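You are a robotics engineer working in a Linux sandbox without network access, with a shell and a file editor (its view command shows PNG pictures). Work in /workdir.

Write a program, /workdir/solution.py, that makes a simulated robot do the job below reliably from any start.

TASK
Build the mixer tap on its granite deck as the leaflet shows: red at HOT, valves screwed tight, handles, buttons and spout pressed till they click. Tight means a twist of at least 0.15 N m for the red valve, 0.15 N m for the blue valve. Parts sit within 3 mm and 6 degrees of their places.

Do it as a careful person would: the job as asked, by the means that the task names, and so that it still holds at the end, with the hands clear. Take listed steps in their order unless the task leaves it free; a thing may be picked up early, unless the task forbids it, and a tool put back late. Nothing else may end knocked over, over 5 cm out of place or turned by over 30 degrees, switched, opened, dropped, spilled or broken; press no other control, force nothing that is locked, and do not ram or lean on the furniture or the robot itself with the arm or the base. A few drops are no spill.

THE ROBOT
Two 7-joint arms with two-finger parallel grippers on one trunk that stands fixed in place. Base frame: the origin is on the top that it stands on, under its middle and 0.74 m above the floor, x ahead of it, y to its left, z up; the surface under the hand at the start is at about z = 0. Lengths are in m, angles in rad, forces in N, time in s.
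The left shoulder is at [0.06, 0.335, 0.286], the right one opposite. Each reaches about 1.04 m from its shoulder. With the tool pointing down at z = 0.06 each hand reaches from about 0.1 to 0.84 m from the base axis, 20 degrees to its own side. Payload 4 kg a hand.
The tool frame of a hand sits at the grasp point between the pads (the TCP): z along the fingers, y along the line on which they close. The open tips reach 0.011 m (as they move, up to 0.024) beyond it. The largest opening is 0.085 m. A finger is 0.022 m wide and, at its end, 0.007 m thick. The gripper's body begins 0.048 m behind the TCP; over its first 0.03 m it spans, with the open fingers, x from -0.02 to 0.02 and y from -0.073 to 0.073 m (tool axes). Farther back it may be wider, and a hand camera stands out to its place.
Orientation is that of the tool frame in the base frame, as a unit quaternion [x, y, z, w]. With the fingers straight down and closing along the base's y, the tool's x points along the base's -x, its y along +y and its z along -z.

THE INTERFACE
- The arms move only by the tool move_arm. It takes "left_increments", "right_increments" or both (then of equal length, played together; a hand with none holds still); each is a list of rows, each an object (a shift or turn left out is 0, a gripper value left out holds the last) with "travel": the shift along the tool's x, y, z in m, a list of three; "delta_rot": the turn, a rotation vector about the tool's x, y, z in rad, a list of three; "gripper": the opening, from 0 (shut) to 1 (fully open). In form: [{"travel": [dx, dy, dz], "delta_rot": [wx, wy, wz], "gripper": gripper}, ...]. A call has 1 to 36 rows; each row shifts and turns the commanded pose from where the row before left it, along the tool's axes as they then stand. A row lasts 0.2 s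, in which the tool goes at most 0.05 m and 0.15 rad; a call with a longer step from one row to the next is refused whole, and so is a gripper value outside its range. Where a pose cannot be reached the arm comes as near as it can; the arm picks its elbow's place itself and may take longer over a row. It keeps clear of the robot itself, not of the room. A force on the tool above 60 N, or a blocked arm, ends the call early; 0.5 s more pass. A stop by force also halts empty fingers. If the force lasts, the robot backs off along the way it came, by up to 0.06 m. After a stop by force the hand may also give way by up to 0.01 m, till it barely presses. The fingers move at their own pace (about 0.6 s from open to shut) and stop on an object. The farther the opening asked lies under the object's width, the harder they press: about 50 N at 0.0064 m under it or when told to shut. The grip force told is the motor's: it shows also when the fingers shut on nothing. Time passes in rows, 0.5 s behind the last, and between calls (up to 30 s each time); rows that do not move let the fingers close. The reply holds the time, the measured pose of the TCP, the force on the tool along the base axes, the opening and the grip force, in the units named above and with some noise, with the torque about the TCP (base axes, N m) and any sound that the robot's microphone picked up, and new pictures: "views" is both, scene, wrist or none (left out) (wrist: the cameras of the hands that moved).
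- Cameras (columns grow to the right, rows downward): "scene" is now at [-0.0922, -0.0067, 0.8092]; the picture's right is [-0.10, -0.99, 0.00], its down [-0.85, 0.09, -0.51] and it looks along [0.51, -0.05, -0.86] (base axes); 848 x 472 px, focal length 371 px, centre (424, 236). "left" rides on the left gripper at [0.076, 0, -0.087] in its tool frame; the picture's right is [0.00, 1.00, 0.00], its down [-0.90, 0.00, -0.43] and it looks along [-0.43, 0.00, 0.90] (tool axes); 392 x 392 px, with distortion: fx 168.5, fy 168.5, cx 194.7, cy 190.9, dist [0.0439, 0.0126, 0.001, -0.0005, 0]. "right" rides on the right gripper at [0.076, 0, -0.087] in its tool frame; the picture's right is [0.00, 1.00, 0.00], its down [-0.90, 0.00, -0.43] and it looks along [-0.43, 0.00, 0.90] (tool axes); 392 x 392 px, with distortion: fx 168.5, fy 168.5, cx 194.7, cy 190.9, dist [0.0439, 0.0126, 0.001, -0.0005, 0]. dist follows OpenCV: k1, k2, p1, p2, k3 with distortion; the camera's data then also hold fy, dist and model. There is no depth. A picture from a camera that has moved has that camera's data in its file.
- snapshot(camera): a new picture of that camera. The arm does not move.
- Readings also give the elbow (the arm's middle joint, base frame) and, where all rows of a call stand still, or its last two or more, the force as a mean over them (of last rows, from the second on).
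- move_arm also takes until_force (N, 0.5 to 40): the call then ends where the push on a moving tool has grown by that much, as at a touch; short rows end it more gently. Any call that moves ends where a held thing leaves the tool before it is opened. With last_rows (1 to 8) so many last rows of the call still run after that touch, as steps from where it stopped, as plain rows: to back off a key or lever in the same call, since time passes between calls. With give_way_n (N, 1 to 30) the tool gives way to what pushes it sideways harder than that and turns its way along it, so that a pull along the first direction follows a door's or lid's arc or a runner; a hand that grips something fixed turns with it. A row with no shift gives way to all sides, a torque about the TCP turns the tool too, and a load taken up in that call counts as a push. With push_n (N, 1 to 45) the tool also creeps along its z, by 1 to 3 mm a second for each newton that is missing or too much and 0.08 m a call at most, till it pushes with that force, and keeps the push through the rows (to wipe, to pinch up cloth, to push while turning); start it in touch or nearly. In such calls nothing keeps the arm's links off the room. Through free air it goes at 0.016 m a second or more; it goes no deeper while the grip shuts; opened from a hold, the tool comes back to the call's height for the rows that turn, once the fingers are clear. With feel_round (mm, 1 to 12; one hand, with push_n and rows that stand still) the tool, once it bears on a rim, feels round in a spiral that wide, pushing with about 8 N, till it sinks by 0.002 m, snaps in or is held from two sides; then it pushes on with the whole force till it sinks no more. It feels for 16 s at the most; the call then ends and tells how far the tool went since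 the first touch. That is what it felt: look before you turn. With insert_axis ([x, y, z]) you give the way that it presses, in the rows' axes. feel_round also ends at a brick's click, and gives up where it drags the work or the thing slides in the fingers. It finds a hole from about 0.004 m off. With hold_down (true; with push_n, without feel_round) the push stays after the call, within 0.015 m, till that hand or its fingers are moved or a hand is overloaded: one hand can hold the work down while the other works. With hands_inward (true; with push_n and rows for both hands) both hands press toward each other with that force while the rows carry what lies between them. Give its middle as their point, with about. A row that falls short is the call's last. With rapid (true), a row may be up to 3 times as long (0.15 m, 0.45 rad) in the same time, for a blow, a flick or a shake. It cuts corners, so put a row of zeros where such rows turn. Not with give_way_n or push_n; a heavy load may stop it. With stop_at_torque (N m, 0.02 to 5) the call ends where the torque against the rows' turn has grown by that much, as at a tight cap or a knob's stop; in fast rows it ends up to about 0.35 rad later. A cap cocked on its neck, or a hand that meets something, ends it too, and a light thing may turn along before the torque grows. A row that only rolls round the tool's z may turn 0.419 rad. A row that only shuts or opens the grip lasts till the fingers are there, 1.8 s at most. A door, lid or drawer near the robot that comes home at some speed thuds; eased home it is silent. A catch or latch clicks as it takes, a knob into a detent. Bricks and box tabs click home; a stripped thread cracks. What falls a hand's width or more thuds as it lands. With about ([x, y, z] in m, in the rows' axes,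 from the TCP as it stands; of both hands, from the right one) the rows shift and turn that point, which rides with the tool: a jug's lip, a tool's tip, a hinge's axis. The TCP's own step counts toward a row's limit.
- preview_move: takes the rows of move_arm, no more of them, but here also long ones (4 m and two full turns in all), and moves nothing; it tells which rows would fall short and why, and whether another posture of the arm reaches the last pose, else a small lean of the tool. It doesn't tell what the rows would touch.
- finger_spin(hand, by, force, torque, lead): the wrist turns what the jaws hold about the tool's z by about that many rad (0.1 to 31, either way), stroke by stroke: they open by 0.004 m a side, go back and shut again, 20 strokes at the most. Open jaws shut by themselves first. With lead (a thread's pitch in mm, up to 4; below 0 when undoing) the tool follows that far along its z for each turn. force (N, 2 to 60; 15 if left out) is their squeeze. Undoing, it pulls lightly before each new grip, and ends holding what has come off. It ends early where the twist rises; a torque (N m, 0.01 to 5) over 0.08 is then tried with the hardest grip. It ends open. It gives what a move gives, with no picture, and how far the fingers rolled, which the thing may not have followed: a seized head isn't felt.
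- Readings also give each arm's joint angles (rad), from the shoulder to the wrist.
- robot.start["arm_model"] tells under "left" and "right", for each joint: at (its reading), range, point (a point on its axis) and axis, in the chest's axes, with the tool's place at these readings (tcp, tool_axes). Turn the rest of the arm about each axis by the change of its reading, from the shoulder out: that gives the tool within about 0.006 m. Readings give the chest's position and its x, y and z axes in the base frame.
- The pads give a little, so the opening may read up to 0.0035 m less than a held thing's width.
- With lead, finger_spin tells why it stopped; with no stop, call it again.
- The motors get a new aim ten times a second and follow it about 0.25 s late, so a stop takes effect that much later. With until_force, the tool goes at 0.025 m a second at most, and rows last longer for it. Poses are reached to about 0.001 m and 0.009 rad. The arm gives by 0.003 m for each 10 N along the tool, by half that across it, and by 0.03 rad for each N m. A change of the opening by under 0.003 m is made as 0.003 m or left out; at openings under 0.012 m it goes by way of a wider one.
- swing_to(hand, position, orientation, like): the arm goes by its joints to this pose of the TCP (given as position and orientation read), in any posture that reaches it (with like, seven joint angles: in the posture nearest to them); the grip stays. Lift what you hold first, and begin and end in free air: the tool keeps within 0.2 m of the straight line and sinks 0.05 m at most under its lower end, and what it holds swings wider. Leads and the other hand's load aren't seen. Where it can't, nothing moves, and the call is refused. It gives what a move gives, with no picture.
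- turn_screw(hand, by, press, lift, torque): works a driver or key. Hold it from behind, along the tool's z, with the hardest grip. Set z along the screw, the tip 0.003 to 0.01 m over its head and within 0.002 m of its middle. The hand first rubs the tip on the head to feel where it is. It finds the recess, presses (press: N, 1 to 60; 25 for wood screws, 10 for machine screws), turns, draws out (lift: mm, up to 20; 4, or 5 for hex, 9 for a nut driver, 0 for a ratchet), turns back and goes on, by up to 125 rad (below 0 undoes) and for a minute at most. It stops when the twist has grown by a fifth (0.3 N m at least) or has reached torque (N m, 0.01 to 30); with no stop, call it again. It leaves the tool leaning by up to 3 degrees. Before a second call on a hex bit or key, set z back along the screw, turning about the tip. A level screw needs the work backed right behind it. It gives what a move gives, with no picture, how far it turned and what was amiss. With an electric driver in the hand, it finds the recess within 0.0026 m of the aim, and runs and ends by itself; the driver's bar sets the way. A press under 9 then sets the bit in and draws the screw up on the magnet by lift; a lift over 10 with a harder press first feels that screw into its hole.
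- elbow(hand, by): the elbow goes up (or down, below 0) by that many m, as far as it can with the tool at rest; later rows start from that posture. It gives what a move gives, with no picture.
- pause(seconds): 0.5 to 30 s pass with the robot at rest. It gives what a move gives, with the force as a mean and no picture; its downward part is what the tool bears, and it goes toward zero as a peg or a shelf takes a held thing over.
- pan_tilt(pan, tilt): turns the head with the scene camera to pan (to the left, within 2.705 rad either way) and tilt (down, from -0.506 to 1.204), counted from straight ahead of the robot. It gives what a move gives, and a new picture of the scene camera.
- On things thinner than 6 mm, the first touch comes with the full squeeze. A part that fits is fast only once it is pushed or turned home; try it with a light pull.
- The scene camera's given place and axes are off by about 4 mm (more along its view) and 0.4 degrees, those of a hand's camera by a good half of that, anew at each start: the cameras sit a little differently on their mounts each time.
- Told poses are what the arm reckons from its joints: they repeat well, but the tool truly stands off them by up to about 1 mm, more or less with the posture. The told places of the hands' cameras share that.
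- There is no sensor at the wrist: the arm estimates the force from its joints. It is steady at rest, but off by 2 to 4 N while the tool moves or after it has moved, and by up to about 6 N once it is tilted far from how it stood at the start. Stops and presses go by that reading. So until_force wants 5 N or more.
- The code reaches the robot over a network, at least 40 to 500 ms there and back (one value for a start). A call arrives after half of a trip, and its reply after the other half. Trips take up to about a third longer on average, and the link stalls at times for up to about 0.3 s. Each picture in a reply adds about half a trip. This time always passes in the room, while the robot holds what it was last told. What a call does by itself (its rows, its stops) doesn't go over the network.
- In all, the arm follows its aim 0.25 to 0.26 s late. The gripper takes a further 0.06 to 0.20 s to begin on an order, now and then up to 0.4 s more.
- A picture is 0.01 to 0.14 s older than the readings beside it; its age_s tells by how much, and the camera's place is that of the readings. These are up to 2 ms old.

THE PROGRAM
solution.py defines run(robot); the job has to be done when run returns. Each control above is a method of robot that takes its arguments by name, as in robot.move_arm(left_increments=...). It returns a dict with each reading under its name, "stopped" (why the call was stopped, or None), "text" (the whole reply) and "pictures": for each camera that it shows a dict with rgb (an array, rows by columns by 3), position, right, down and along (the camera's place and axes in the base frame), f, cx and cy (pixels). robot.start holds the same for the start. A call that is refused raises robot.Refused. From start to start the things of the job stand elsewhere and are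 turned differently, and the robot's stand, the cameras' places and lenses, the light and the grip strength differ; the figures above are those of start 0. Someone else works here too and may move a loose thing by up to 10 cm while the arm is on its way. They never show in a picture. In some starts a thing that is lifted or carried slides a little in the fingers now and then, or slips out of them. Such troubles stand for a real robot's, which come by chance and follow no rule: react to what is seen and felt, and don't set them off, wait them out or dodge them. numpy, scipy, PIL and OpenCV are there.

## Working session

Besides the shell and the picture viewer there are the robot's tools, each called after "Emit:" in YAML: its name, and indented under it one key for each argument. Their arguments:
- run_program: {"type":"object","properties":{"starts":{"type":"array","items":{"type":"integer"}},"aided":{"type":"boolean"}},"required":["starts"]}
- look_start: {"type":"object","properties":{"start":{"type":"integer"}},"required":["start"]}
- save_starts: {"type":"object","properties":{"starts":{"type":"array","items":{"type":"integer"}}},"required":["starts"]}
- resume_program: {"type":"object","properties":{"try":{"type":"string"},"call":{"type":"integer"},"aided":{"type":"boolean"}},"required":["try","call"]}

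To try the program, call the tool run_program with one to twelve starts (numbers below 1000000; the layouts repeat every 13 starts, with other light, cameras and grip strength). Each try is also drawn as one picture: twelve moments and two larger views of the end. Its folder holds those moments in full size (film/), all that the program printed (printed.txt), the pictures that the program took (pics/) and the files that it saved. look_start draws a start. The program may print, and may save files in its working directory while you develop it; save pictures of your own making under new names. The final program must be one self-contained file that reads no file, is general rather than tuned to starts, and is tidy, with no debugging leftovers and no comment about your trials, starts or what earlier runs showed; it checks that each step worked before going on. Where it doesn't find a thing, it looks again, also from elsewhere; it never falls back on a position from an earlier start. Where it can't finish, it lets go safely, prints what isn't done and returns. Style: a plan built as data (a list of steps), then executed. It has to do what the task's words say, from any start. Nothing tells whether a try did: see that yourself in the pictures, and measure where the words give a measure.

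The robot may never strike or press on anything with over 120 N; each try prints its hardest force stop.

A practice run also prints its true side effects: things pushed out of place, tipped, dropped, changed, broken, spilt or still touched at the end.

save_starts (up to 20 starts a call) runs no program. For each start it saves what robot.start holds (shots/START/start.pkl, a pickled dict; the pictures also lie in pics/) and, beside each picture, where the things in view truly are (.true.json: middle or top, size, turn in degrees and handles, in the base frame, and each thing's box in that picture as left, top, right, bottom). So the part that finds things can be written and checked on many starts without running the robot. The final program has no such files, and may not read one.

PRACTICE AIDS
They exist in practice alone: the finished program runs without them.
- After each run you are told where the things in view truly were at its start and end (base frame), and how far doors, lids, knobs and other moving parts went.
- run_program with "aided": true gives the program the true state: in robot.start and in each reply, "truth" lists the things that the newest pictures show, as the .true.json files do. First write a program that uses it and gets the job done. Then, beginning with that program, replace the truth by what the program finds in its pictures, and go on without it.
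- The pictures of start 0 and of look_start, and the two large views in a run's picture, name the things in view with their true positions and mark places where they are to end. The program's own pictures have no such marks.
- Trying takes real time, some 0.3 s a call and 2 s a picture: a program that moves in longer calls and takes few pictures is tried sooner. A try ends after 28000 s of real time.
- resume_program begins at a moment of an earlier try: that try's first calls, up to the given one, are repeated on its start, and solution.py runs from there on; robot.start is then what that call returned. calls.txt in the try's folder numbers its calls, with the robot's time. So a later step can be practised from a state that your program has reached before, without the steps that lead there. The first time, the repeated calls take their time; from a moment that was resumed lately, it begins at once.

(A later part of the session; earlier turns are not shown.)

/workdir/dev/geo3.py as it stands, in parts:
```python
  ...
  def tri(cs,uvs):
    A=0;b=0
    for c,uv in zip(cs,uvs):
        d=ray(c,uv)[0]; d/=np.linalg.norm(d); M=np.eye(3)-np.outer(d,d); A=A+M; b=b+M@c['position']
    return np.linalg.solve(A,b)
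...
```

View /workdir/v/a.png

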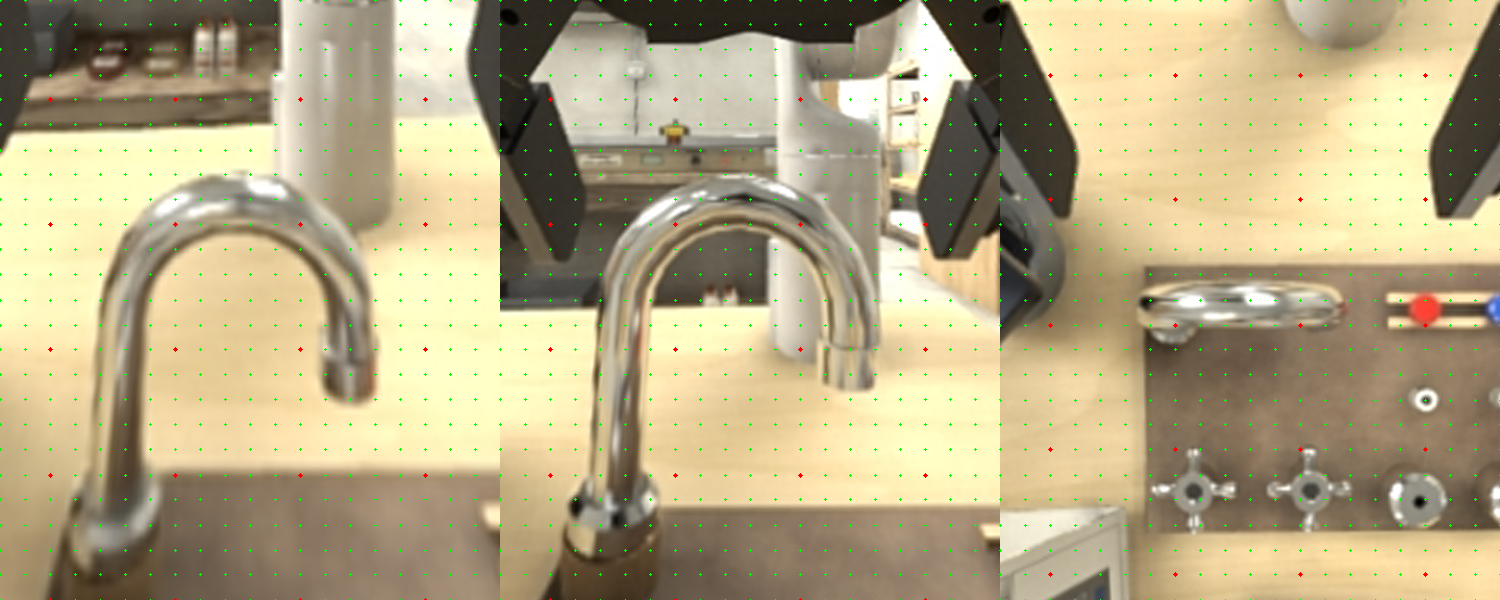

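```bash
cd /workdir; cat > dev/c1_vision.py <<'EOF'
from dataclasses import dataclass, field

import cv2
import numpy as np
from scipy.ndimage import gaussian_filter1d
from scipy.optimize import least_squares
from scipy.spatial.transform import Rotation

# ----------------------------------------------------------------------------------------------
# Poses: 4 x 4 matrices, lengths in m
# ----------------------------------------------------------------------------------------------

UP = np.array([0.0, 0.0, 1.0])
DOWNWARD = np.diag([-1.0, 1.0, -1.0, 1.0])


def pose(position=(0, 0, 0), turn=(0, 0, 0)):
    matrix = np.eye(4)
    matrix[:3, :3] = Rotation.from_rotvec(turn).as_matrix()
    matrix[:3, 3] = position
    return matrix


def upright(position, yaw=0.0):
    return pose(position, yaw * UP)


def tool_down(position, yaw):
    """The tool with its fingers down and its camera looking along the heading `yaw`."""
    return upright(position, yaw) @ DOWNWARD


def shifted(frame, shift):
    return pose(shift) @ frame


def raised_to(frame, z):
    return shifted(frame, (z - frame[2, 3]) * UP)


def carry(frame, points):
    return np.asarray(points) @ frame[:3, :3].T + frame[:3, 3]


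def turn_of(frame):
    return Rotation.from_matrix(frame[:3, :3]).as_rotvec()


def yaw_of(frame):
    return np.arctan2(-frame[0, 1], frame[1, 1])


def wrap(angle, period=2 * np.pi):
    return (angle + period / 2) % period - period / 2


def heading(angle):
    return np.stack([np.cos(angle), np.sin(angle), 0 * angle], -1)


inverse = np.linalg.inv
norm = np.linalg.norm

# ----------------------------------------------------------------------------------------------
# Pictures
# ----------------------------------------------------------------------------------------------

GREY = np.array([1, 1, 1]) / 3
BRASS = np.array([0.45, 0.25, -0.8])
RED = np.array([1.0, -1.0, 0.0])
BLUE = np.array([-1.0, 0.0, 1.0])
CLEAR_BELOW = 0.12  # the gripper hides what lies farther under the optical axis of a hand's camera


def camera_frame(picture):
    frame = pose(picture["position"])
    axes = np.stack([picture["right"], picture["down"], picture["along"]], 1)
    frame[:3, :3] = Rotation.from_matrix(axes).as_matrix()
    return frame


class View:
    """A picture, the pose of its camera and, for a hand's camera, that of the tool."""

    def __init__(self, picture, frame, tool=None):
        self.picture, self.frame, self.tool = picture, frame, tool
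        self.eye = frame[:3, 3]
        self.rgb = np.asarray(picture["rgb"], np.float32)

    def with_mount(self, mount):
        return View(self.picture, self.tool @ mount, self.tool)

    def moved(self, change):
        return View(self.picture, change @ self.frame, change @ self.tool)

    def project(self, points):
        lens = self.picture
        local = (points - self.eye) @ self.frame[:3, :3]
        depth = np.maximum(local[..., 2], 1e-3)
        x, y = local[..., 0] / depth, local[..., 1] / depth
        k1, k2, p1, p2, k3 = lens.get("dist", np.zeros(5))
        r2 = np.minimum(x * x + y * y, 4.0)
        gain = 1 + r2 * (k1 + r2 * (k2 + r2 * k3))
        across = x * gain + 2 * p1 * x * y + p2 * (r2 + 2 * x * x)
        down = y * gain + p1 * (r2 + 2 * y * y) + 2 * p2 * x * y
        return np.stack([lens["f"] * across + lens["cx"], lens.get("fy", lens["f"]) * down + lens["cy"]], -1)

    def sample(self, points, clear_below=CLEAR_BELOW):
        """The colours at a 2-d array of points, and whether each point is in sight."""
        pixels = self.project(points).astype(np.float32)
        column, row = pixels[..., 0], pixels[..., 1]
        rows, columns = self.rgb.shape[:2]
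        if self.tool is not None:
            rows = min(rows, self.picture["cy"] + clear_below * self.picture["f"])
        seen = (column > 2) & (column < columns - 3) & (row > 2) & (row < rows - 3)
        return cv2.remap(self.rgb, column, row, cv2.INTER_CUBIC, borderMode=cv2.BORDER_REPLICATE), seen


def grid(frame, half_x, half_y, step):
    """Points on the x-y plane of a frame; rows run along x."""
    xs, ys = (step * np.arange(-round(half / step), round(half / step) + 1) for half in (half_x, half_y))
    x, y = np.meshgrid(xs, ys, indexing="ij")
    return carry(frame, np.stack([x, y, 0 * x], -1))


def blur(image, sigma):
    return cv2.GaussianBlur(image, (0, 0), sigma)


# ----------------------------------------------------------------------------------------------
# Fitting a shape's edges to pictures
# ----------------------------------------------------------------------------------------------

@dataclass
class Edge:
    """Points of an edge in the part's frame and the way across it.

    Where a wall of height `wall` hangs under the edge and faces the camera, the wall's foot is what is seen.
    `tint` is the mix of colours that rises across the edge; without it any change of colour counts.
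    """
    points: np.ndarray
    across: np.ndarray
    tint: np.ndarray = None
    wall: float = 0.0

    def seen_from(self, eye):
        facing = np.sum(self.across * (eye - self.points), 1) > 0
        return self.points - np.outer(facing, self.wall * UP), self.across


def circle(radius, z=0.0, tint=None, wall=0.0, x=0.0):
    across = heading(np.linspace(0, 2 * np.pi, 48, endpoint=False))
    return Edge(across * radius + (x, 0, z), across, tint, wall)


def edge_profiles(view, frame, edge, reach, clear_below):
    """How strongly the picture changes along short lines across an edge of a part at `frame`."""
    points, across = edge.seen_from(carry(inverse(frame), view.eye))
    step = 1e-4
    offsets = step * np.arange(-round(reach / step) - 6, round(reach / step) + 7)
    lines = carry(frame, points[:, None] + across[:, None] * offsets[:, None])
    colours, seen = view.sample(lines, clear_below)
    slope = gaussian_filter1d(colours, 3, axis=1, order=1, mode="nearest") * 10
    strength = norm(slope, axis=2) / np.sqrt(3) if edge.tint is None else np.maximum(slope @ edge.tint, 0)
    return points, across, lines[:, 6:-6], strength[:, 6:-6], seen.all(1)


@dataclass
class Fit:
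    frame: np.ndarray
    support: float  # share of the edges' points that lie on an edge in the pictures
    sigma: np.ndarray


def fit_edges(views, frame, edges, spread, reaches=(0.002, 0.0012, 0.0008), clear_below=CLEAR_BELOW):
    """Move `frame` so that the edges lie on those in the views.

    `spread` is how far off it may be: x, y, z and the turns about them, in its own axes.
    """
    spread = np.maximum(np.asarray(spread, float), 1e-7)
    spread = np.concatenate([spread, np.full(len(edges), 2e-4)])  # blur makes each edge seem to swell
    state = np.zeros(len(spread))
    for reach in reaches:
        for _ in range(2):
            current = frame @ pose(state[:3], state[3:6])
            slopes, gaps, total = [np.zeros((0, len(spread)))], [np.zeros(0)], 0
            for view in views:
                for index, edge in enumerate(edges):
                    points, across, lines, strength, seen = edge_profiles(view, current, edge, reach, clear_below)
                    best = strength.argmax(1)
                    found = seen & (best > 0) & (best < strength.shape[1] - 1) & (strength.max(1) > 2.0)
                    total += len(points)
                    slope, gap = edge_equations(view, current, points[found], across[found],
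                                                lines[found, best[found]])
                    swell = np.zeros((len(gap), len(edges)))
                    swell[:, index] = 1
                    slopes.append(np.hstack([slope, swell]))
                    gaps.append(gap - state[6 + index])
            slope, gap = np.vstack(slopes), np.concatenate(gaps)
            change = np.zeros(len(spread))
            for scale in (reach, reach / 2, 3e-4, 2.5e-4, 2.5e-4):
                weight = 1 / (1 + ((gap - slope @ change) / scale) ** 2) / 6e-4 ** 2
                normal = slope.T @ (slope * weight[:, None]) + np.diag(spread ** -2)
                change = np.linalg.solve(normal, slope.T @ (gap * weight) - state / spread ** 2)
            state += change
    support = np.sum(abs(gap - slope @ change) < 4e-4) / total
    return Fit(frame @ pose(state[:3], state[3:6]), support, np.sqrt(np.diag(inverse(normal)))[:6])


def edge_equations(view, frame, points, across, found):
    """How far the found points lie across the edge, and how that follows a small move of the frame."""
    eye = carry(inverse(frame), view.eye)
    found = carry(inverse(frame), found)
    along = np.cross(across, np.where(abs(across[:, 2:]) > 0.9, (1.0, 0, 0), UP))
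    normal = np.cross(along, points - eye)
    normal /= np.sum(normal * across, 1)[:, None]
    return np.hstack([normal, np.cross(points, normal)]), np.sum((found - points) * across, 1)


# ----------------------------------------------------------------------------------------------
# The deck. Its frame lies on the granite under the middle stub: x to the labels, y to COLD.
# ----------------------------------------------------------------------------------------------

DECK_TOP = 0.073
DECK_HALF = (0.08, 0.14)
SOCKETS = {"hot": -0.09, "middle": 0.0, "cold": 0.09}
GRAIN_STEP = 0.0006


def grain(view, deck):
    """The granite's speckle as a view shows it, from above; NaN where it is out of sight."""
    colours, seen = view.sample(grid(deck, *DECK_HALF, GRAIN_STEP))
    grey = np.log(np.maximum(colours.mean(2), 0) + 10)
    return np.where(seen, blur(grey, 1.2) - blur(grey, 5), np.nan).astype(np.float32)


def match_grain(first, second, reach, half=16, stride=18):
    """Pairs of points in the deck's frame at which two speckle pictures are alike."""
    pairs = []
    searched = np.pad(np.nan_to_num(second), reach)
    for row in range(half, first.shape[0] - half, stride):
        for column in range(half, first.shape[1] - half, stride):
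            window = np.s_[row - half:row + half + 1, column - half:column + half + 1]
            if np.isnan(first[window]).any() or np.isnan(second[window]).any():
                continue
            around = searched[row - half:row + half + 2 * reach + 1, column - half:column + half + 2 * reach + 1]
            score = cv2.matchTemplate(around, first[window], cv2.TM_CCOEFF_NORMED)
            i, j = np.unravel_index(score.argmax(), score.shape)
            if score[i, j] > 0.7 and 0 < i < 2 * reach and 0 < j < 2 * reach:
                shift = (i - reach + vertex(*score[i - 1:i + 2, j]), j - reach + vertex(*score[i, j - 1:j + 2]))
                pairs.append([(row, column, 0), (row + shift[0], column + shift[1], 0)])
    middle = (first.shape[0] // 2, first.shape[1] // 2, 0)
    pairs = (np.reshape(pairs, (-1, 2, 3)) - middle) * GRAIN_STEP
    return pairs[:, 0], pairs[:, 1]


def vertex(before, peak, after):
    return 0.5 * (before - after) / min(before - 2 * peak + after, -1e-9)


def on_level(eye, rays, z):
    return eye + rays * ((z - eye[2]) / rays[:, 2])[:, None]


def calibrate(views, mount, deck):
    """The camera's pose on the tool, and the deck's height, at which all views of the granite agree."""
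    state = np.zeros(7)
    for reach in (16, 4, 3):
        level = shifted(deck, state[6] * UP)
        views = [view.with_mount(mount @ pose(state[:3], state[3:6])) for view in views]
        grains = [grain(view, level) for view in views]
        pairs = []
        for i, first in enumerate(views):
            for j, second in enumerate(views[:i]):
                here, there = match_grain(grains[i], grains[j], reach, stride=24)
                pairs.append([(view.tool, carry(inverse(view.frame) @ level, points))
                              for view, points in ((first, here), (second, there))])

        def misses(trial):
            camera = mount @ pose(trial[:3], trial[3:6])

            def hits(tool, rays):
                frame = tool @ camera
                return on_level(frame[:3, 3], rays @ frame[:3, :3].T, deck[2, 3] + trial[6])[:, :2]

            return np.concatenate([(hits(*a) - hits(*b)).ravel() for a, b in pairs] + [trial * 0.02]) * 1000

        state = least_squares(misses, state, loss="soft_l1", f_scale=0.2, x_scale=1e-3).x
    left = abs(misses(state))
    if len(left) < 300 or np.median(left) > 0.4:
        return None
    return mount @ pose(state[:3], state[3:6]), shifted(deck, state[6] * UP)


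def register(view, deck, speckle):
    """Where the deck stands in a view, from a guess within some mm; None if the speckle doesn't match."""
    for reach in (10, 3):
        known, seen = match_grain(speckle, grain(view, deck), reach)
        if len(known) < 8:
            return None
        eye = carry(inverse(deck), view.eye)

        def misses(trial):
            hits = on_level(eye, seen - eye, trial[2])
            return (carry(upright(trial[:3], trial[3]), known) - hits)[:, :2].ravel() * 1000

        start = np.append(np.median(seen - known, 0), 0)
        state = least_squares(misses, start, loss="cauchy", f_scale=0.25, x_scale=1e-3).x
        if np.sum(norm(misses(state).reshape(-1, 2), axis=1) < 0.6) < max(8, len(known) / 2):
            return None
        deck = deck @ upright(state[:3], state[3])
    return deck


def mosaic(views, deck):
    layers = np.ma.masked_invalid([grain(view, deck) for view in views])
    return np.ma.median(layers, axis=0).filled(np.nan).astype(np.float32)


def socket_edges():
    edges = []
    for y in SOCKETS.values():
        radius, height = (0.0145, 0.0265) if y else (0.0125, 0.0495)
        outline = circle(radius, height, -BRASS, wall=height)
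        outline.points += (0, y, 0)
        edges.append(outline)
    return edges


def map_deck(views, deck):
    """The deck's frame, set on its brass sockets, and the granite's speckle in that frame."""
    speckle = mosaic(views, deck)
    found = [(view, register(view, deck, speckle)) for view in views]
    views = [view.moved(deck @ inverse(seen)) for view, seen in found if seen is not None]
    fit = fit_edges(views, deck, socket_edges(), (0.01, 0.01, 0, 0, 0, 0.1), (0.008, 0.004, 0.002, 0.0012))
    return fit, mosaic(views, fit.frame)
EOF
cat > dev/t_cal.py <<'EOF'
import sys,time,pickle; sys.path.insert(0,'dev')
from c1_vision import *
np.set_printoptions(precision=2,suppress=True,linewidth=200)
def toolf(l):
    h=l['cam']; T=pose(l['read'][h+'_position']); T[:3,:3]=Rotation.from_quat(l['read'][h+'_orientation']).as_matrix(); return T
for run in ('005_start3','005_start8'):
    LL=pickle.load(open(f'runs/{run}/log.pkl','rb'))
    d=[t for t in LL[0]['read']['truth'] if 'deck' in t['name']][0]
    deck=upright([d['centre'][0]+0.003,d['centre'][1]-0.002,DECK_TOP],np.radians(d['yaw']-90+1.5))
    sp=None
    for h in ('right','left'):
        L=[l for l in LL if l['cam']==h]
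        V=[View(l['pic'],camera_frame(l['pic']),toolf(l)) for l in L]
        m0=inverse(V[0].tool)@V[0].frame
        t=time.time(); m,dk=calibrate(V,m0,deck); 
        print(run,h,m[:3,3]*1000,turn_of(m)*1000,dk[2,3]*1000,time.time()-t)
        V=[v.with_mount(m) for v in V]
        fit,s=map_deck(V,dk); print('deck',fit.frame[:3,3]*1000,np.degrees(yaw_of(fit.frame)),fit.support,fit.sigma*1000,time.time()-t)
        if sp is None: sp=s
        else:
            a,b=match_grain(sp,s,6); print('mosaic diff',np.median(b-a,0)*1000, np.polyfit(a[:,1],(b-a)[:,0],1)[0]*1000)
        for v in V:
            r=register(v,fit.frame,s)
            f=fit_edges([v],r,socket_edges(),(0.01,0.01,0,0,0,0.1)); e=inverse(r)@f.frame
            print('   reg',(inverse(fit.frame)@r)[:3,3]*1000,(yaw_of(r)-yaw_of(fit.frame))*1000, 'single fit',e[:2,3]*1000,round(yaw_of(e)*1000,1),round(f.support,2))
    cv2.imwrite('v/a.png',np.nan_to_num(sp)*400+128)
EOF
python3 dev/t_cal.py
```

```text
005_start3 right [ 78.78  -1.5  -91.54] [-354.72 -350.25 1542.29] 72.80162563694732 4.121276140213013
deck [ 453.52 -141.21   72.8 ] 34.80048805796725 0.36516203703703703 [0.05 0.04 0.   0.   0.   0.68] 5.863640308380127
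   reg [-0.1   0.1   0.27] 0.781601655867048 single fit [-0.06 -0.15] -1.9 0.49
   reg [ 0.06  0.05 -0.05] 0.3479658886272885 single fit [-0.05 -0.  ] -0.5 0.42
   reg [0.03 0.09 0.09] -1.3281371192156444 single fit [-0.2  -0.18] 0.9 0.41
   reg [ 0.01 -0.02 -0.16] 0.27763996983676265 single fit [ 0.22 -0.17] -2.6 0.37
   reg [ 0.05 -0.02 -0.06] 0.6489773548515876 single fit [ 0.13 -0.05] 1.2 0.38
   reg [-0.42 -0.12  0.22] -1.898636312782087 single fit [0.02 0.44] -0.2 0.19
   reg [-0.08  0.04  0.04] 1.4709659920367768 single fit [0.09 0.04] -0.1 0.45
   reg [ 0.12 -0.08 -0.21] -0.03580912809841852 single fit [-0.22  0.07] -2.5 0.56
   reg [-0.16 -0.04 -0.09] -0.780608233738822 single fit [-0.32  0.08] -4.3 0.35
   reg [ 0.03 -0.05  0.11] -0.17395240736273188 single fit [0.23 0.1 ] 1.9 0.42
   reg [-0.1  -0.06  0.09] -1.1600619048448557 single fit [0.48 0.14] 4.1 0.28
   reg [-0.23  0.09 -0.25] 1.8852379969710453 single fit [-0.07  0.11] -0.5 0.53
005_start3 left [ 74.1    0.26 -88.06] [-351.8  -347.71 1544.72] 72.98711816157538 4.048046350479126
deck [ 453.17 -142.94   72.99] 34.737711838752425 0.3958333333333333 [0.05 0.04 0.   0.   0.   0.68] 5.820278882980347
mosaic diff [-0.2  -0.05  0.  ] 1.2772728198972865
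   reg [ 0.18  0.03 -0.36] -0.21679277380914908 single fit [-0.03  0.25] -0.8 0.53
   reg [ 0.07 -0.12  0.12] -0.10800890998885482 single fit [-0.03 -0.05] -0.8 0.42
   reg [-0.16 -0.04  0.05] 0.40598421652771055 single fit [0.21 0.15] -4.1 0.43
   reg [ 0.07 -0.06  0.2 ] 0.8436380040831581 single fit [0.03 0.1 ] 3.4 0.42
   reg [-0.05 -0.03  0.1 ] -0.47282020192052077 single fit [ 0.07 -0.09] -1.2 0.38
   reg [ 0.    0.14 -0.06] -0.157549602087248 single fit [-0.15 -0.27] -3.2 0.45
   reg [0.34 0.   0.05] -1.3459852312441845 single fit [ 0.04 -0.07] 0.4 0.2
   reg [-0.38  0.19 -0.17] -1.3740184702333291 single fit [-0.17 -0.1 ] 2.0 0.52
   reg [ 0.01 -0.04 -0.14] -0.6559712098431758 single fit [ 0.37 -0.05] -2.7 0.36
   reg [ 0.08  0.08 -0.12] 0.4842360809594881 single fit [-0.15 -0.01] 2.3 0.41
   reg [ 0.03 -0.04 -0.08] -0.46289736000615367 single fit [-0.2  -0.03] 3.3 0.33
   reg [-0.01  0.32 -0.35] 0.6054716181146391 single fit [ 0.06 -0.08] -0.1 0.59
005_start8 right [ 75.81  -0.55 -89.  ] [-350.4  -349.75 1542.98] 72.44118572006727 3.973587989807129
deck [487.   -26.05  72.44] -4.887618609348383 0.3524305555555556 [0.05 0.04 0.   0.   0.   0.72] 5.7358925342559814
   reg [0.03 0.05 0.06] 0.6637749187313746 single fit [ 0.07 -0.1 ] 1.5 0.48
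   reg [ 0.14  0.04 -0.26] 0.7845411688128662 single fit [ 0.03 -0.05] 1.0 0.42
   reg [0.04 0.15 0.07] 0.2539748490764382 single fit [-0.1   0.03] -1.4 0.42
   reg [ 0.1   0.04 -0.19] -0.30522023696616385 single fit [ 0.03 -0.18] -3.2 0.35
   reg [-0.05  0.06 -0.09] -0.8204921666464943 single fit [-0.24 -0.06] -0.3 0.35
   reg [ 0.09 -0.07  0.26] -0.2804903409351356 single fit [-0.06  0.11] 0.5 0.19
   reg [ 0.02  0.04 -0.08] -0.5979796752946936 single fit [ 0.04 -0.06] 0.2 0.38
   reg [-0.03 -0.22 -0.02] -1.0073958530482652 single fit [ 0.02 -0.07] 0.5 0.53
   reg [-0.02  0.12  0.13] -1.92388132706732 single fit [ 0.18 -0.24] 0.1 0.34
   reg [-0.18 -0.04 -0.01] 0.19309712505108378 single fit [0.23 0.3 ] -1.0 0.35
   reg [-0.21  0.06  0.06] 2.0064547412131373 single fit [-0.15  0.16] -6.0 0.28
   reg [-0.01 -0.1   0.13] 1.3538508298735348 single fit [0.25 0.05] 4.0 0.56
005_start8 left [ 77.88   1.42 -85.94] [-352.35 -352.72 1540.46] 74.28488831224097 3.90394926071167
deck [487.47 -26.24  74.28] -4.745895946558649 0.36747685185185186 [0.05 0.04 0.   0.   0.   0.71] 5.6429901123046875
mosaic diff [ 0.08 -0.12  0.  ] 0.2422465096645418
   reg [-0.05 -0.05 -0.21] -0.44052765106608605 single fit [0.1  0.06] -1.2 0.49
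   reg [-0.28 -0.02  0.17] -0.277204899744643 single fit [ 0.1  -0.11] -0.6 0.48
   reg [-0.16 -0.08  0.27] 1.8956456590479565 single fit [0.08 0.13] -3.0 0.39
   reg [ 0.03 -0.06  0.19] -0.0051607348688642585 single fit [ 0.32 -0.02] 3.1 0.45
   reg [0.05 0.01 0.16] 1.268615742118742 single fit [ 0.02 -0.19] -0.8 0.32
   reg [ 0.    0.18 -0.11] -1.0370835946877515 single fit [-0.27 -0.34] -3.4 0.41
   reg [-0.19 -0.14  0.27] 2.463290407995242 single fit [0.19 0.18] 1.7 0.17
   reg [-0.02  0.07 -0.29] 0.00485501412283984 single fit [-0.09 -0.08] 1.6 0.53
   reg [ 0.08 -0.06  0.02] 0.7950954634650953 single fit [0.43 0.02] -6.3 0.36
   reg [ 0.01  0.18 -0.33] -2.0597314491227756 single fit [ 0.13 -0.16] -2.8 0.4
   reg [0.3  0.13 0.03] 1.4211629888113837 single fit [-0.27 -0.03] 2.1 0.34
   reg [ 0.06  0.12 -0.46] -0.530346893503536 single fit [ 0.09 -0.15] -3.2 0.54[ WARN:0@14.864] global loadsave.cpp:1063 imwrite_ Unsupported depth image for selected encoder is fallbacked to CV_8U.
```

```bash
cd /workdir; ls -la . dev runs; cat dev/c1_vision.py
```

```text
.:
total 40
drwxr-xr-x  8 agent agent 4096 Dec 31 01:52 .
drwxr-xr-x 22 root  root  4096 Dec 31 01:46 ..
drwxr-xr-x  2 agent agent 4096 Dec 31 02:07 dev
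drwxr-xr-x  2 agent agent 4096 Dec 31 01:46 pics
drwxr-xr-x  8 agent agent 4096 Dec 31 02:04 runs
drwxr-xr-x 14 agent agent 4096 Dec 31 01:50 shots
-rw-r--r--  1 agent agent 5779 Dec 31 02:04 solution.py
drwxr-xr-x  3 agent agent 4096 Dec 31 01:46 start0
drwxr-xr-x  2 agent agent 4096 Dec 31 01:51 v

dev:
total 72
drwxr-xr-x 2 agent agent  4096 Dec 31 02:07 .
drwxr-xr-x 8 agent agent  4096 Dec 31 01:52 ..
-rw-r--r-- 1 agent agent  4184 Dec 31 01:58 base.py
-rw-r--r-- 1 agent agent 14092 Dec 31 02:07 c1_vision.py
-rw-r--r-- 1 agent agent  3856 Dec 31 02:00 cal0.py
-rw-r--r-- 1 agent agent  1803 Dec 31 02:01 geo.py
-rw-r--r-- 1 agent agent  3532 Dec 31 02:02 geo2.py
-rw-r--r-- 1 agent agent  1440 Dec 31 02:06 geo3.py
-rw-r--r-- 1 agent agent   666 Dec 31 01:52 p1.py
-rw-r--r-- 1 agent agent  2723 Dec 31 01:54 p2.py
-rw-r--r-- 1 agent agent  1161 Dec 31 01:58 p3.py
-rw-r--r-- 1 agent agent  1595 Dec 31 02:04 p4.py
-rw-r--r-- 1 agent agent   772 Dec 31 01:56 show.py
-rw-r--r-- 1 agent agent  1566 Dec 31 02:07 t_cal.py

runs:
total 32
drwxr-xr-x 8 agent agent 4096 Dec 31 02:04 .
drwxr-xr-x 8 agent agent 4096 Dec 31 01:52 ..
drwxr-xr-x 3 agent agent 4096 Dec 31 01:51 002_start8
drwxr-xr-x 4 agent agent 4096 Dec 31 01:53 003_start8
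drwxr-xr-x 4 agent agent 4096 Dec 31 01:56 004_start3
drwxr-xr-x 4 agent agent 4096 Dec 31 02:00 005_start3
drwxr-xr-x 4 agent agent 4096 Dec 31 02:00 005_start8
drwxr-xr-x 4 agent agent 4096 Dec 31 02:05 006_start3
from dataclasses import dataclass, field

import cv2
import numpy as np
from scipy.ndimage import gaussian_filter1d
from scipy.optimize import least_squares
from scipy.spatial.transform import Rotation

# ----------------------------------------------------------------------------------------------
# Poses: 4 x 4 matrices, lengths in m
# ----------------------------------------------------------------------------------------------

UP = np.array([0.0, 0.0, 1.0])
DOWNWARD = np.diag([-1.0, 1.0, -1.0, 1.0])


def pose(position=(0, 0, 0), turn=(0, 0, 0)):
    matrix = np.eye(4)
    matrix[:3, :3] = Rotation.from_rotvec(turn).as_matrix()
    matrix[:3, 3] = position
    return matrix


def upright(position, yaw=0.0):
    return pose(position, yaw * UP)


def tool_down(position, yaw):
    """The tool with its fingers down and its camera looking along the heading `yaw`."""
    return upright(position, yaw) @ DOWNWARD


def shifted(frame, shift):
    return pose(shift) @ frame


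def raised_to(frame, z):
    return shifted(frame, (z - frame[2, 3]) * UP)


def carry(frame, points):
    return np.asarray(points) @ frame[:3, :3].T + frame[:3, 3]


def turn_of(frame):
    return Rotation.from_matrix(frame[:3, :3]).as_rotvec()


def yaw_of(frame):
    return np.arctan2(-frame[0, 1], frame[1, 1])


def wrap(angle, period=2 * np.pi):
    return (angle + period / 2) % period - period / 2


def heading(angle):
    return np.stack([np.cos(angle), np.sin(angle), 0 * angle], -1)


inverse = np.linalg.inv
norm = np.linalg.norm

# ----------------------------------------------------------------------------------------------
# Pictures
# ----------------------------------------------------------------------------------------------

GREY = np.array([1, 1, 1]) / 3
BRASS = np.array([0.45, 0.25, -0.8])
RED = np.array([1.0, -1.0, 0.0])
BLUE = np.array([-1.0, 0.0, 1.0])
CLEAR_BELOW = 0.12  # the gripper hides what lies farther under the optical axis of a hand's camera


def camera_frame(picture):
    frame = pose(picture["position"])
    axes = np.stack([picture["right"], picture["down"], picture["along"]], 1)
    frame[:3, :3] = Rotation.from_matrix(axes).as_matrix()
    return frame


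class View:
    """A picture, the pose of its camera and, for a hand's camera, that of the tool."""

    def __init__(self, picture, frame, tool=None):
        self.picture, self.frame, self.tool = picture, frame, tool
        self.eye = frame[:3, 3]
        self.rgb = np.asarray(picture["rgb"], np.float32)

    def with_mount(self, mount):
        return View(self.picture, self.tool @ mount, self.tool)

    def moved(self, change):
        return View(self.picture, change @ self.frame, change @ self.tool)

    def project(self, points):
        lens = self.picture
        local = (points - self.eye) @ self.frame[:3, :3]
        depth = np.maximum(local[..., 2], 1e-3)
        x, y = local[..., 0] / depth, local[..., 1] / depth
        k1, k2, p1, p2, k3 = lens.get("dist", np.zeros(5))
        r2 = np.minimum(x * x + y * y, 4.0)
        gain = 1 + r2 * (k1 + r2 * (k2 + r2 * k3))
        across = x * gain + 2 * p1 * x * y + p2 * (r2 + 2 * x * x)
        down = y * gain + p1 * (r2 + 2 * y * y) + 2 * p2 * x * y
        return np.stack([lens["f"] * across + lens["cx"], lens.get("fy", lens["f"]) * down + lens["cy"]], -1)

    def sample(self, points, clear_below=CLEAR_BELOW):
        """The colours at a 2-d array of points, and whether each point is in sight."""
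        pixels = self.project(points).astype(np.float32)
        column, row = pixels[..., 0], pixels[..., 1]
        rows, columns = self.rgb.shape[:2]
        if self.tool is not None:
            rows = min(rows, self.picture["cy"] + clear_below * self.picture["f"])
        seen = (column > 2) & (column < columns - 3) & (row > 2) & (row < rows - 3)
        return cv2.remap(self.rgb, column, row, cv2.INTER_CUBIC, borderMode=cv2.BORDER_REPLICATE), seen


def grid(frame, half_x, half_y, step):
    """Points on the x-y plane of a frame; rows run along x."""
    xs, ys = (step * np.arange(-round(half / step), round(half / step) + 1) for half in (half_x, half_y))
    x, y = np.meshgrid(xs, ys, indexing="ij")
    return carry(frame, np.stack([x, y, 0 * x], -1))


def blur(image, sigma):
    return cv2.GaussianBlur(image, (0, 0), sigma)


# ----------------------------------------------------------------------------------------------
# Fitting a shape's edges to pictures
# ----------------------------------------------------------------------------------------------

@dataclass
class Edge:
    """Points of an edge in the part's frame and the way across it.

    Where a wall of height `wall` hangs under the edge and faces the camera, the wall's foot is what is seen.
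    `tint` is the mix of colours that rises across the edge; without it any change of colour counts.
    """
    points: np.ndarray
    across: np.ndarray
    tint: np.ndarray = None
    wall: float = 0.0

    def seen_from(self, eye):
        facing = np.sum(self.across * (eye - self.points), 1) > 0
        return self.points - np.outer(facing, self.wall * UP), self.across


def circle(radius, z=0.0, tint=None, wall=0.0, x=0.0):
    across = heading(np.linspace(0, 2 * np.pi, 48, endpoint=False))
    return Edge(across * radius + (x, 0, z), across, tint, wall)


def edge_profiles(view, frame, edge, reach, clear_below):
    """How strongly the picture changes along short lines across an edge of a part at `frame`."""
    points, across = edge.seen_from(carry(inverse(frame), view.eye))
    step = 1e-4
    offsets = step * np.arange(-round(reach / step) - 6, round(reach / step) + 7)
    lines = carry(frame, points[:, None] + across[:, None] * offsets[:, None])
    colours, seen = view.sample(lines, clear_below)
    slope = gaussian_filter1d(colours, 3, axis=1, order=1, mode="nearest") * 10
    strength = norm(slope, axis=2) / np.sqrt(3) if edge.tint is None else np.maximum(slope @ edge.tint, 0)
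    return points, across, lines[:, 6:-6], strength[:, 6:-6], seen.all(1)


@dataclass
class Fit:
    frame: np.ndarray
    support: float  # share of the edges' points that lie on an edge in the pictures
    sigma: np.ndarray


def fit_edges(views, frame, edges, spread, reaches=(0.002, 0.0012, 0.0008), clear_below=CLEAR_BELOW):
    """Move `frame` so that the edges lie on those in the views.

    `spread` is how far off it may be: x, y, z and the turns about them, in its own axes.
    """
    spread = np.maximum(np.asarray(spread, float), 1e-7)
    spread = np.concatenate([spread, np.full(len(edges), 2e-4)])  # blur makes each edge seem to swell
    state = np.zeros(len(spread))
    for reach in reaches:
        for _ in range(2):
            current = frame @ pose(state[:3], state[3:6])
            slopes, gaps, total = [np.zeros((0, len(spread)))], [np.zeros(0)], 0
            for view in views:
                for index, edge in enumerate(edges):
                    points, across, lines, strength, seen = edge_profiles(view, current, edge, reach, clear_below)
                    best = strength.argmax(1)
                    found = seen & (best > 0) & (best < strength.shape[1] - 1) & (strength.max(1) > 2.0)
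                    total += len(points)
                    slope, gap = edge_equations(view, current, points[found], across[found],
                                                lines[found, best[found]])
                    swell = np.zeros((len(gap), len(edges)))
                    swell[:, index] = 1
                    slopes.append(np.hstack([slope, swell]))
                    gaps.append(gap - state[6 + index])
            slope, gap = np.vstack(slopes), np.concatenate(gaps)
            change = np.zeros(len(spread))
            for scale in (reach, reach / 2, 3e-4, 2.5e-4, 2.5e-4):
                weight = 1 / (1 + ((gap - slope @ change) / scale) ** 2) / 6e-4 ** 2
                normal = slope.T @ (slope * weight[:, None]) + np.diag(spread ** -2)
                change = np.linalg.solve(normal, slope.T @ (gap * weight) - state / spread ** 2)
            state += change
    support = np.sum(abs(gap - slope @ change) < 4e-4) / total
    return Fit(frame @ pose(state[:3], state[3:6]), support, np.sqrt(np.diag(inverse(normal)))[:6])


def edge_equations(view, frame, points, across, found):
    """How far the found points lie across the edge, and how that follows a small move of the frame."""
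    eye = carry(inverse(frame), view.eye)
    found = carry(inverse(frame), found)
    along = np.cross(across, np.where(abs(across[:, 2:]) > 0.9, (1.0, 0, 0), UP))
    normal = np.cross(along, points - eye)
    normal /= np.sum(normal * across, 1)[:, None]
    return np.hstack([normal, np.cross(points, normal)]), np.sum((found - points) * across, 1)


# ----------------------------------------------------------------------------------------------
# The deck. Its frame lies on the granite under the middle stub: x to the labels, y to COLD.
# ----------------------------------------------------------------------------------------------

DECK_TOP = 0.073
DECK_HALF = (0.08, 0.14)
SOCKETS = {"hot": -0.09, "middle": 0.0, "cold": 0.09}
GRAIN_STEP = 0.0006


def grain(view, deck):
    """The granite's speckle as a view shows it, from above; NaN where it is out of sight."""
    colours, seen = view.sample(grid(deck, *DECK_HALF, GRAIN_STEP))
    grey = np.log(np.maximum(colours.mean(2), 0) + 10)
    return np.where(seen, blur(grey, 1.2) - blur(grey, 5), np.nan).astype(np.float32)


def match_grain(first, second, reach, half=16, stride=18):
    """Pairs of points in the deck's frame at which two speckle pictures are alike."""
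    pairs = []
    searched = np.pad(np.nan_to_num(second), reach)
    for row in range(half, first.shape[0] - half, stride):
        for column in range(half, first.shape[1] - half, stride):
            window = np.s_[row - half:row + half + 1, column - half:column + half + 1]
            if np.isnan(first[window]).any() or np.isnan(second[window]).any():
                continue
            around = searched[row - half:row + half + 2 * reach + 1, column - half:column + half + 2 * reach + 1]
            score = cv2.matchTemplate(around, first[window], cv2.TM_CCOEFF_NORMED)
            i, j = np.unravel_index(score.argmax(), score.shape)
            if score[i, j] > 0.7 and 0 < i < 2 * reach and 0 < j < 2 * reach:
                shift = (i - reach + vertex(*score[i - 1:i + 2, j]), j - reach + vertex(*score[i, j - 1:j + 2]))
                pairs.append([(row, column, 0), (row + shift[0], column + shift[1], 0)])
    middle = (first.shape[0] // 2, first.shape[1] // 2, 0)
    pairs = (np.reshape(pairs, (-1, 2, 3)) - middle) * GRAIN_STEP
    return pairs[:, 0], pairs[:, 1]


def vertex(before, peak, after):
    return 0.5 * (before - after) / min(before - 2 * peak + after, -1e-9)


def on_level(eye, rays, z):
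    return eye + rays * ((z - eye[2]) / rays[:, 2])[:, None]


def calibrate(views, mount, deck):
    """The camera's pose on the tool, and the deck's height, at which all views of the granite agree."""
    state = np.zeros(7)
    for reach in (16, 4, 3):
        level = shifted(deck, state[6] * UP)
        views = [view.with_mount(mount @ pose(state[:3], state[3:6])) for view in views]
        grains = [grain(view, level) for view in views]
        pairs = []
        for i, first in enumerate(views):
            for j, second in enumerate(views[:i]):
                here, there = match_grain(grains[i], grains[j], reach, stride=24)
                pairs.append([(view.tool, carry(inverse(view.frame) @ level, points))
                              for view, points in ((first, here), (second, there))])

        def misses(trial):
            camera = mount @ pose(trial[:3], trial[3:6])

            def hits(tool, rays):
                frame = tool @ camera
                return on_level(frame[:3, 3], rays @ frame[:3, :3].T, deck[2, 3] + trial[6])[:, :2]

            return np.concatenate([(hits(*a) - hits(*b)).ravel() for a, b in pairs] + [trial * 0.02]) * 1000

        state = least_squares(misses, state, loss="soft_l1", f_scale=0.2, x_scale=1e-3).x
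    left = abs(misses(state))
    if len(left) < 300 or np.median(left) > 0.4:
        return None
    return mount @ pose(state[:3], state[3:6]), shifted(deck, state[6] * UP)


def register(view, deck, speckle):
    """Where the deck stands in a view, from a guess within some mm; None if the speckle doesn't match."""
    for reach in (10, 3):
        known, seen = match_grain(speckle, grain(view, deck), reach)
        if len(known) < 8:
            return None
        eye = carry(inverse(deck), view.eye)

        def misses(trial):
            hits = on_level(eye, seen - eye, trial[2])
            return (carry(upright(trial[:3], trial[3]), known) - hits)[:, :2].ravel() * 1000

        start = np.append(np.median(seen - known, 0), 0)
        state = least_squares(misses, start, loss="cauchy", f_scale=0.25, x_scale=1e-3).x
        if np.sum(norm(misses(state).reshape(-1, 2), axis=1) < 0.6) < max(8, len(known) / 2):
            return None
        deck = deck @ upright(state[:3], state[3])
    return deck


def mosaic(views, deck):
    layers = np.ma.masked_invalid([grain(view, deck) for view in views])
    return np.ma.median(layers, axis=0).filled(np.nan).astype(np.float32)


def socket_edges():
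    edges = []
    for y in SOCKETS.values():
        radius, height = (0.0145, 0.0265) if y else (0.0125, 0.0495)
        outline = circle(radius, height, -BRASS, wall=height)
        outline.points += (0, y, 0)
        edges.append(outline)
    return edges


def map_deck(views, deck):
    """The deck's frame, set on its brass sockets, and the granite's speckle in that frame."""
    speckle = mosaic(views, deck)
    found = [(view, register(view, deck, speckle)) for view in views]
    views = [view.moved(deck @ inverse(seen)) for view, seen in found if seen is not None]
    fit = fit_edges(views, deck, socket_edges(), (0.01, 0.01, 0, 0, 0, 0.1), (0.008, 0.004, 0.002, 0.0012))
    return fit, mosaic(views, fit.frame)
```

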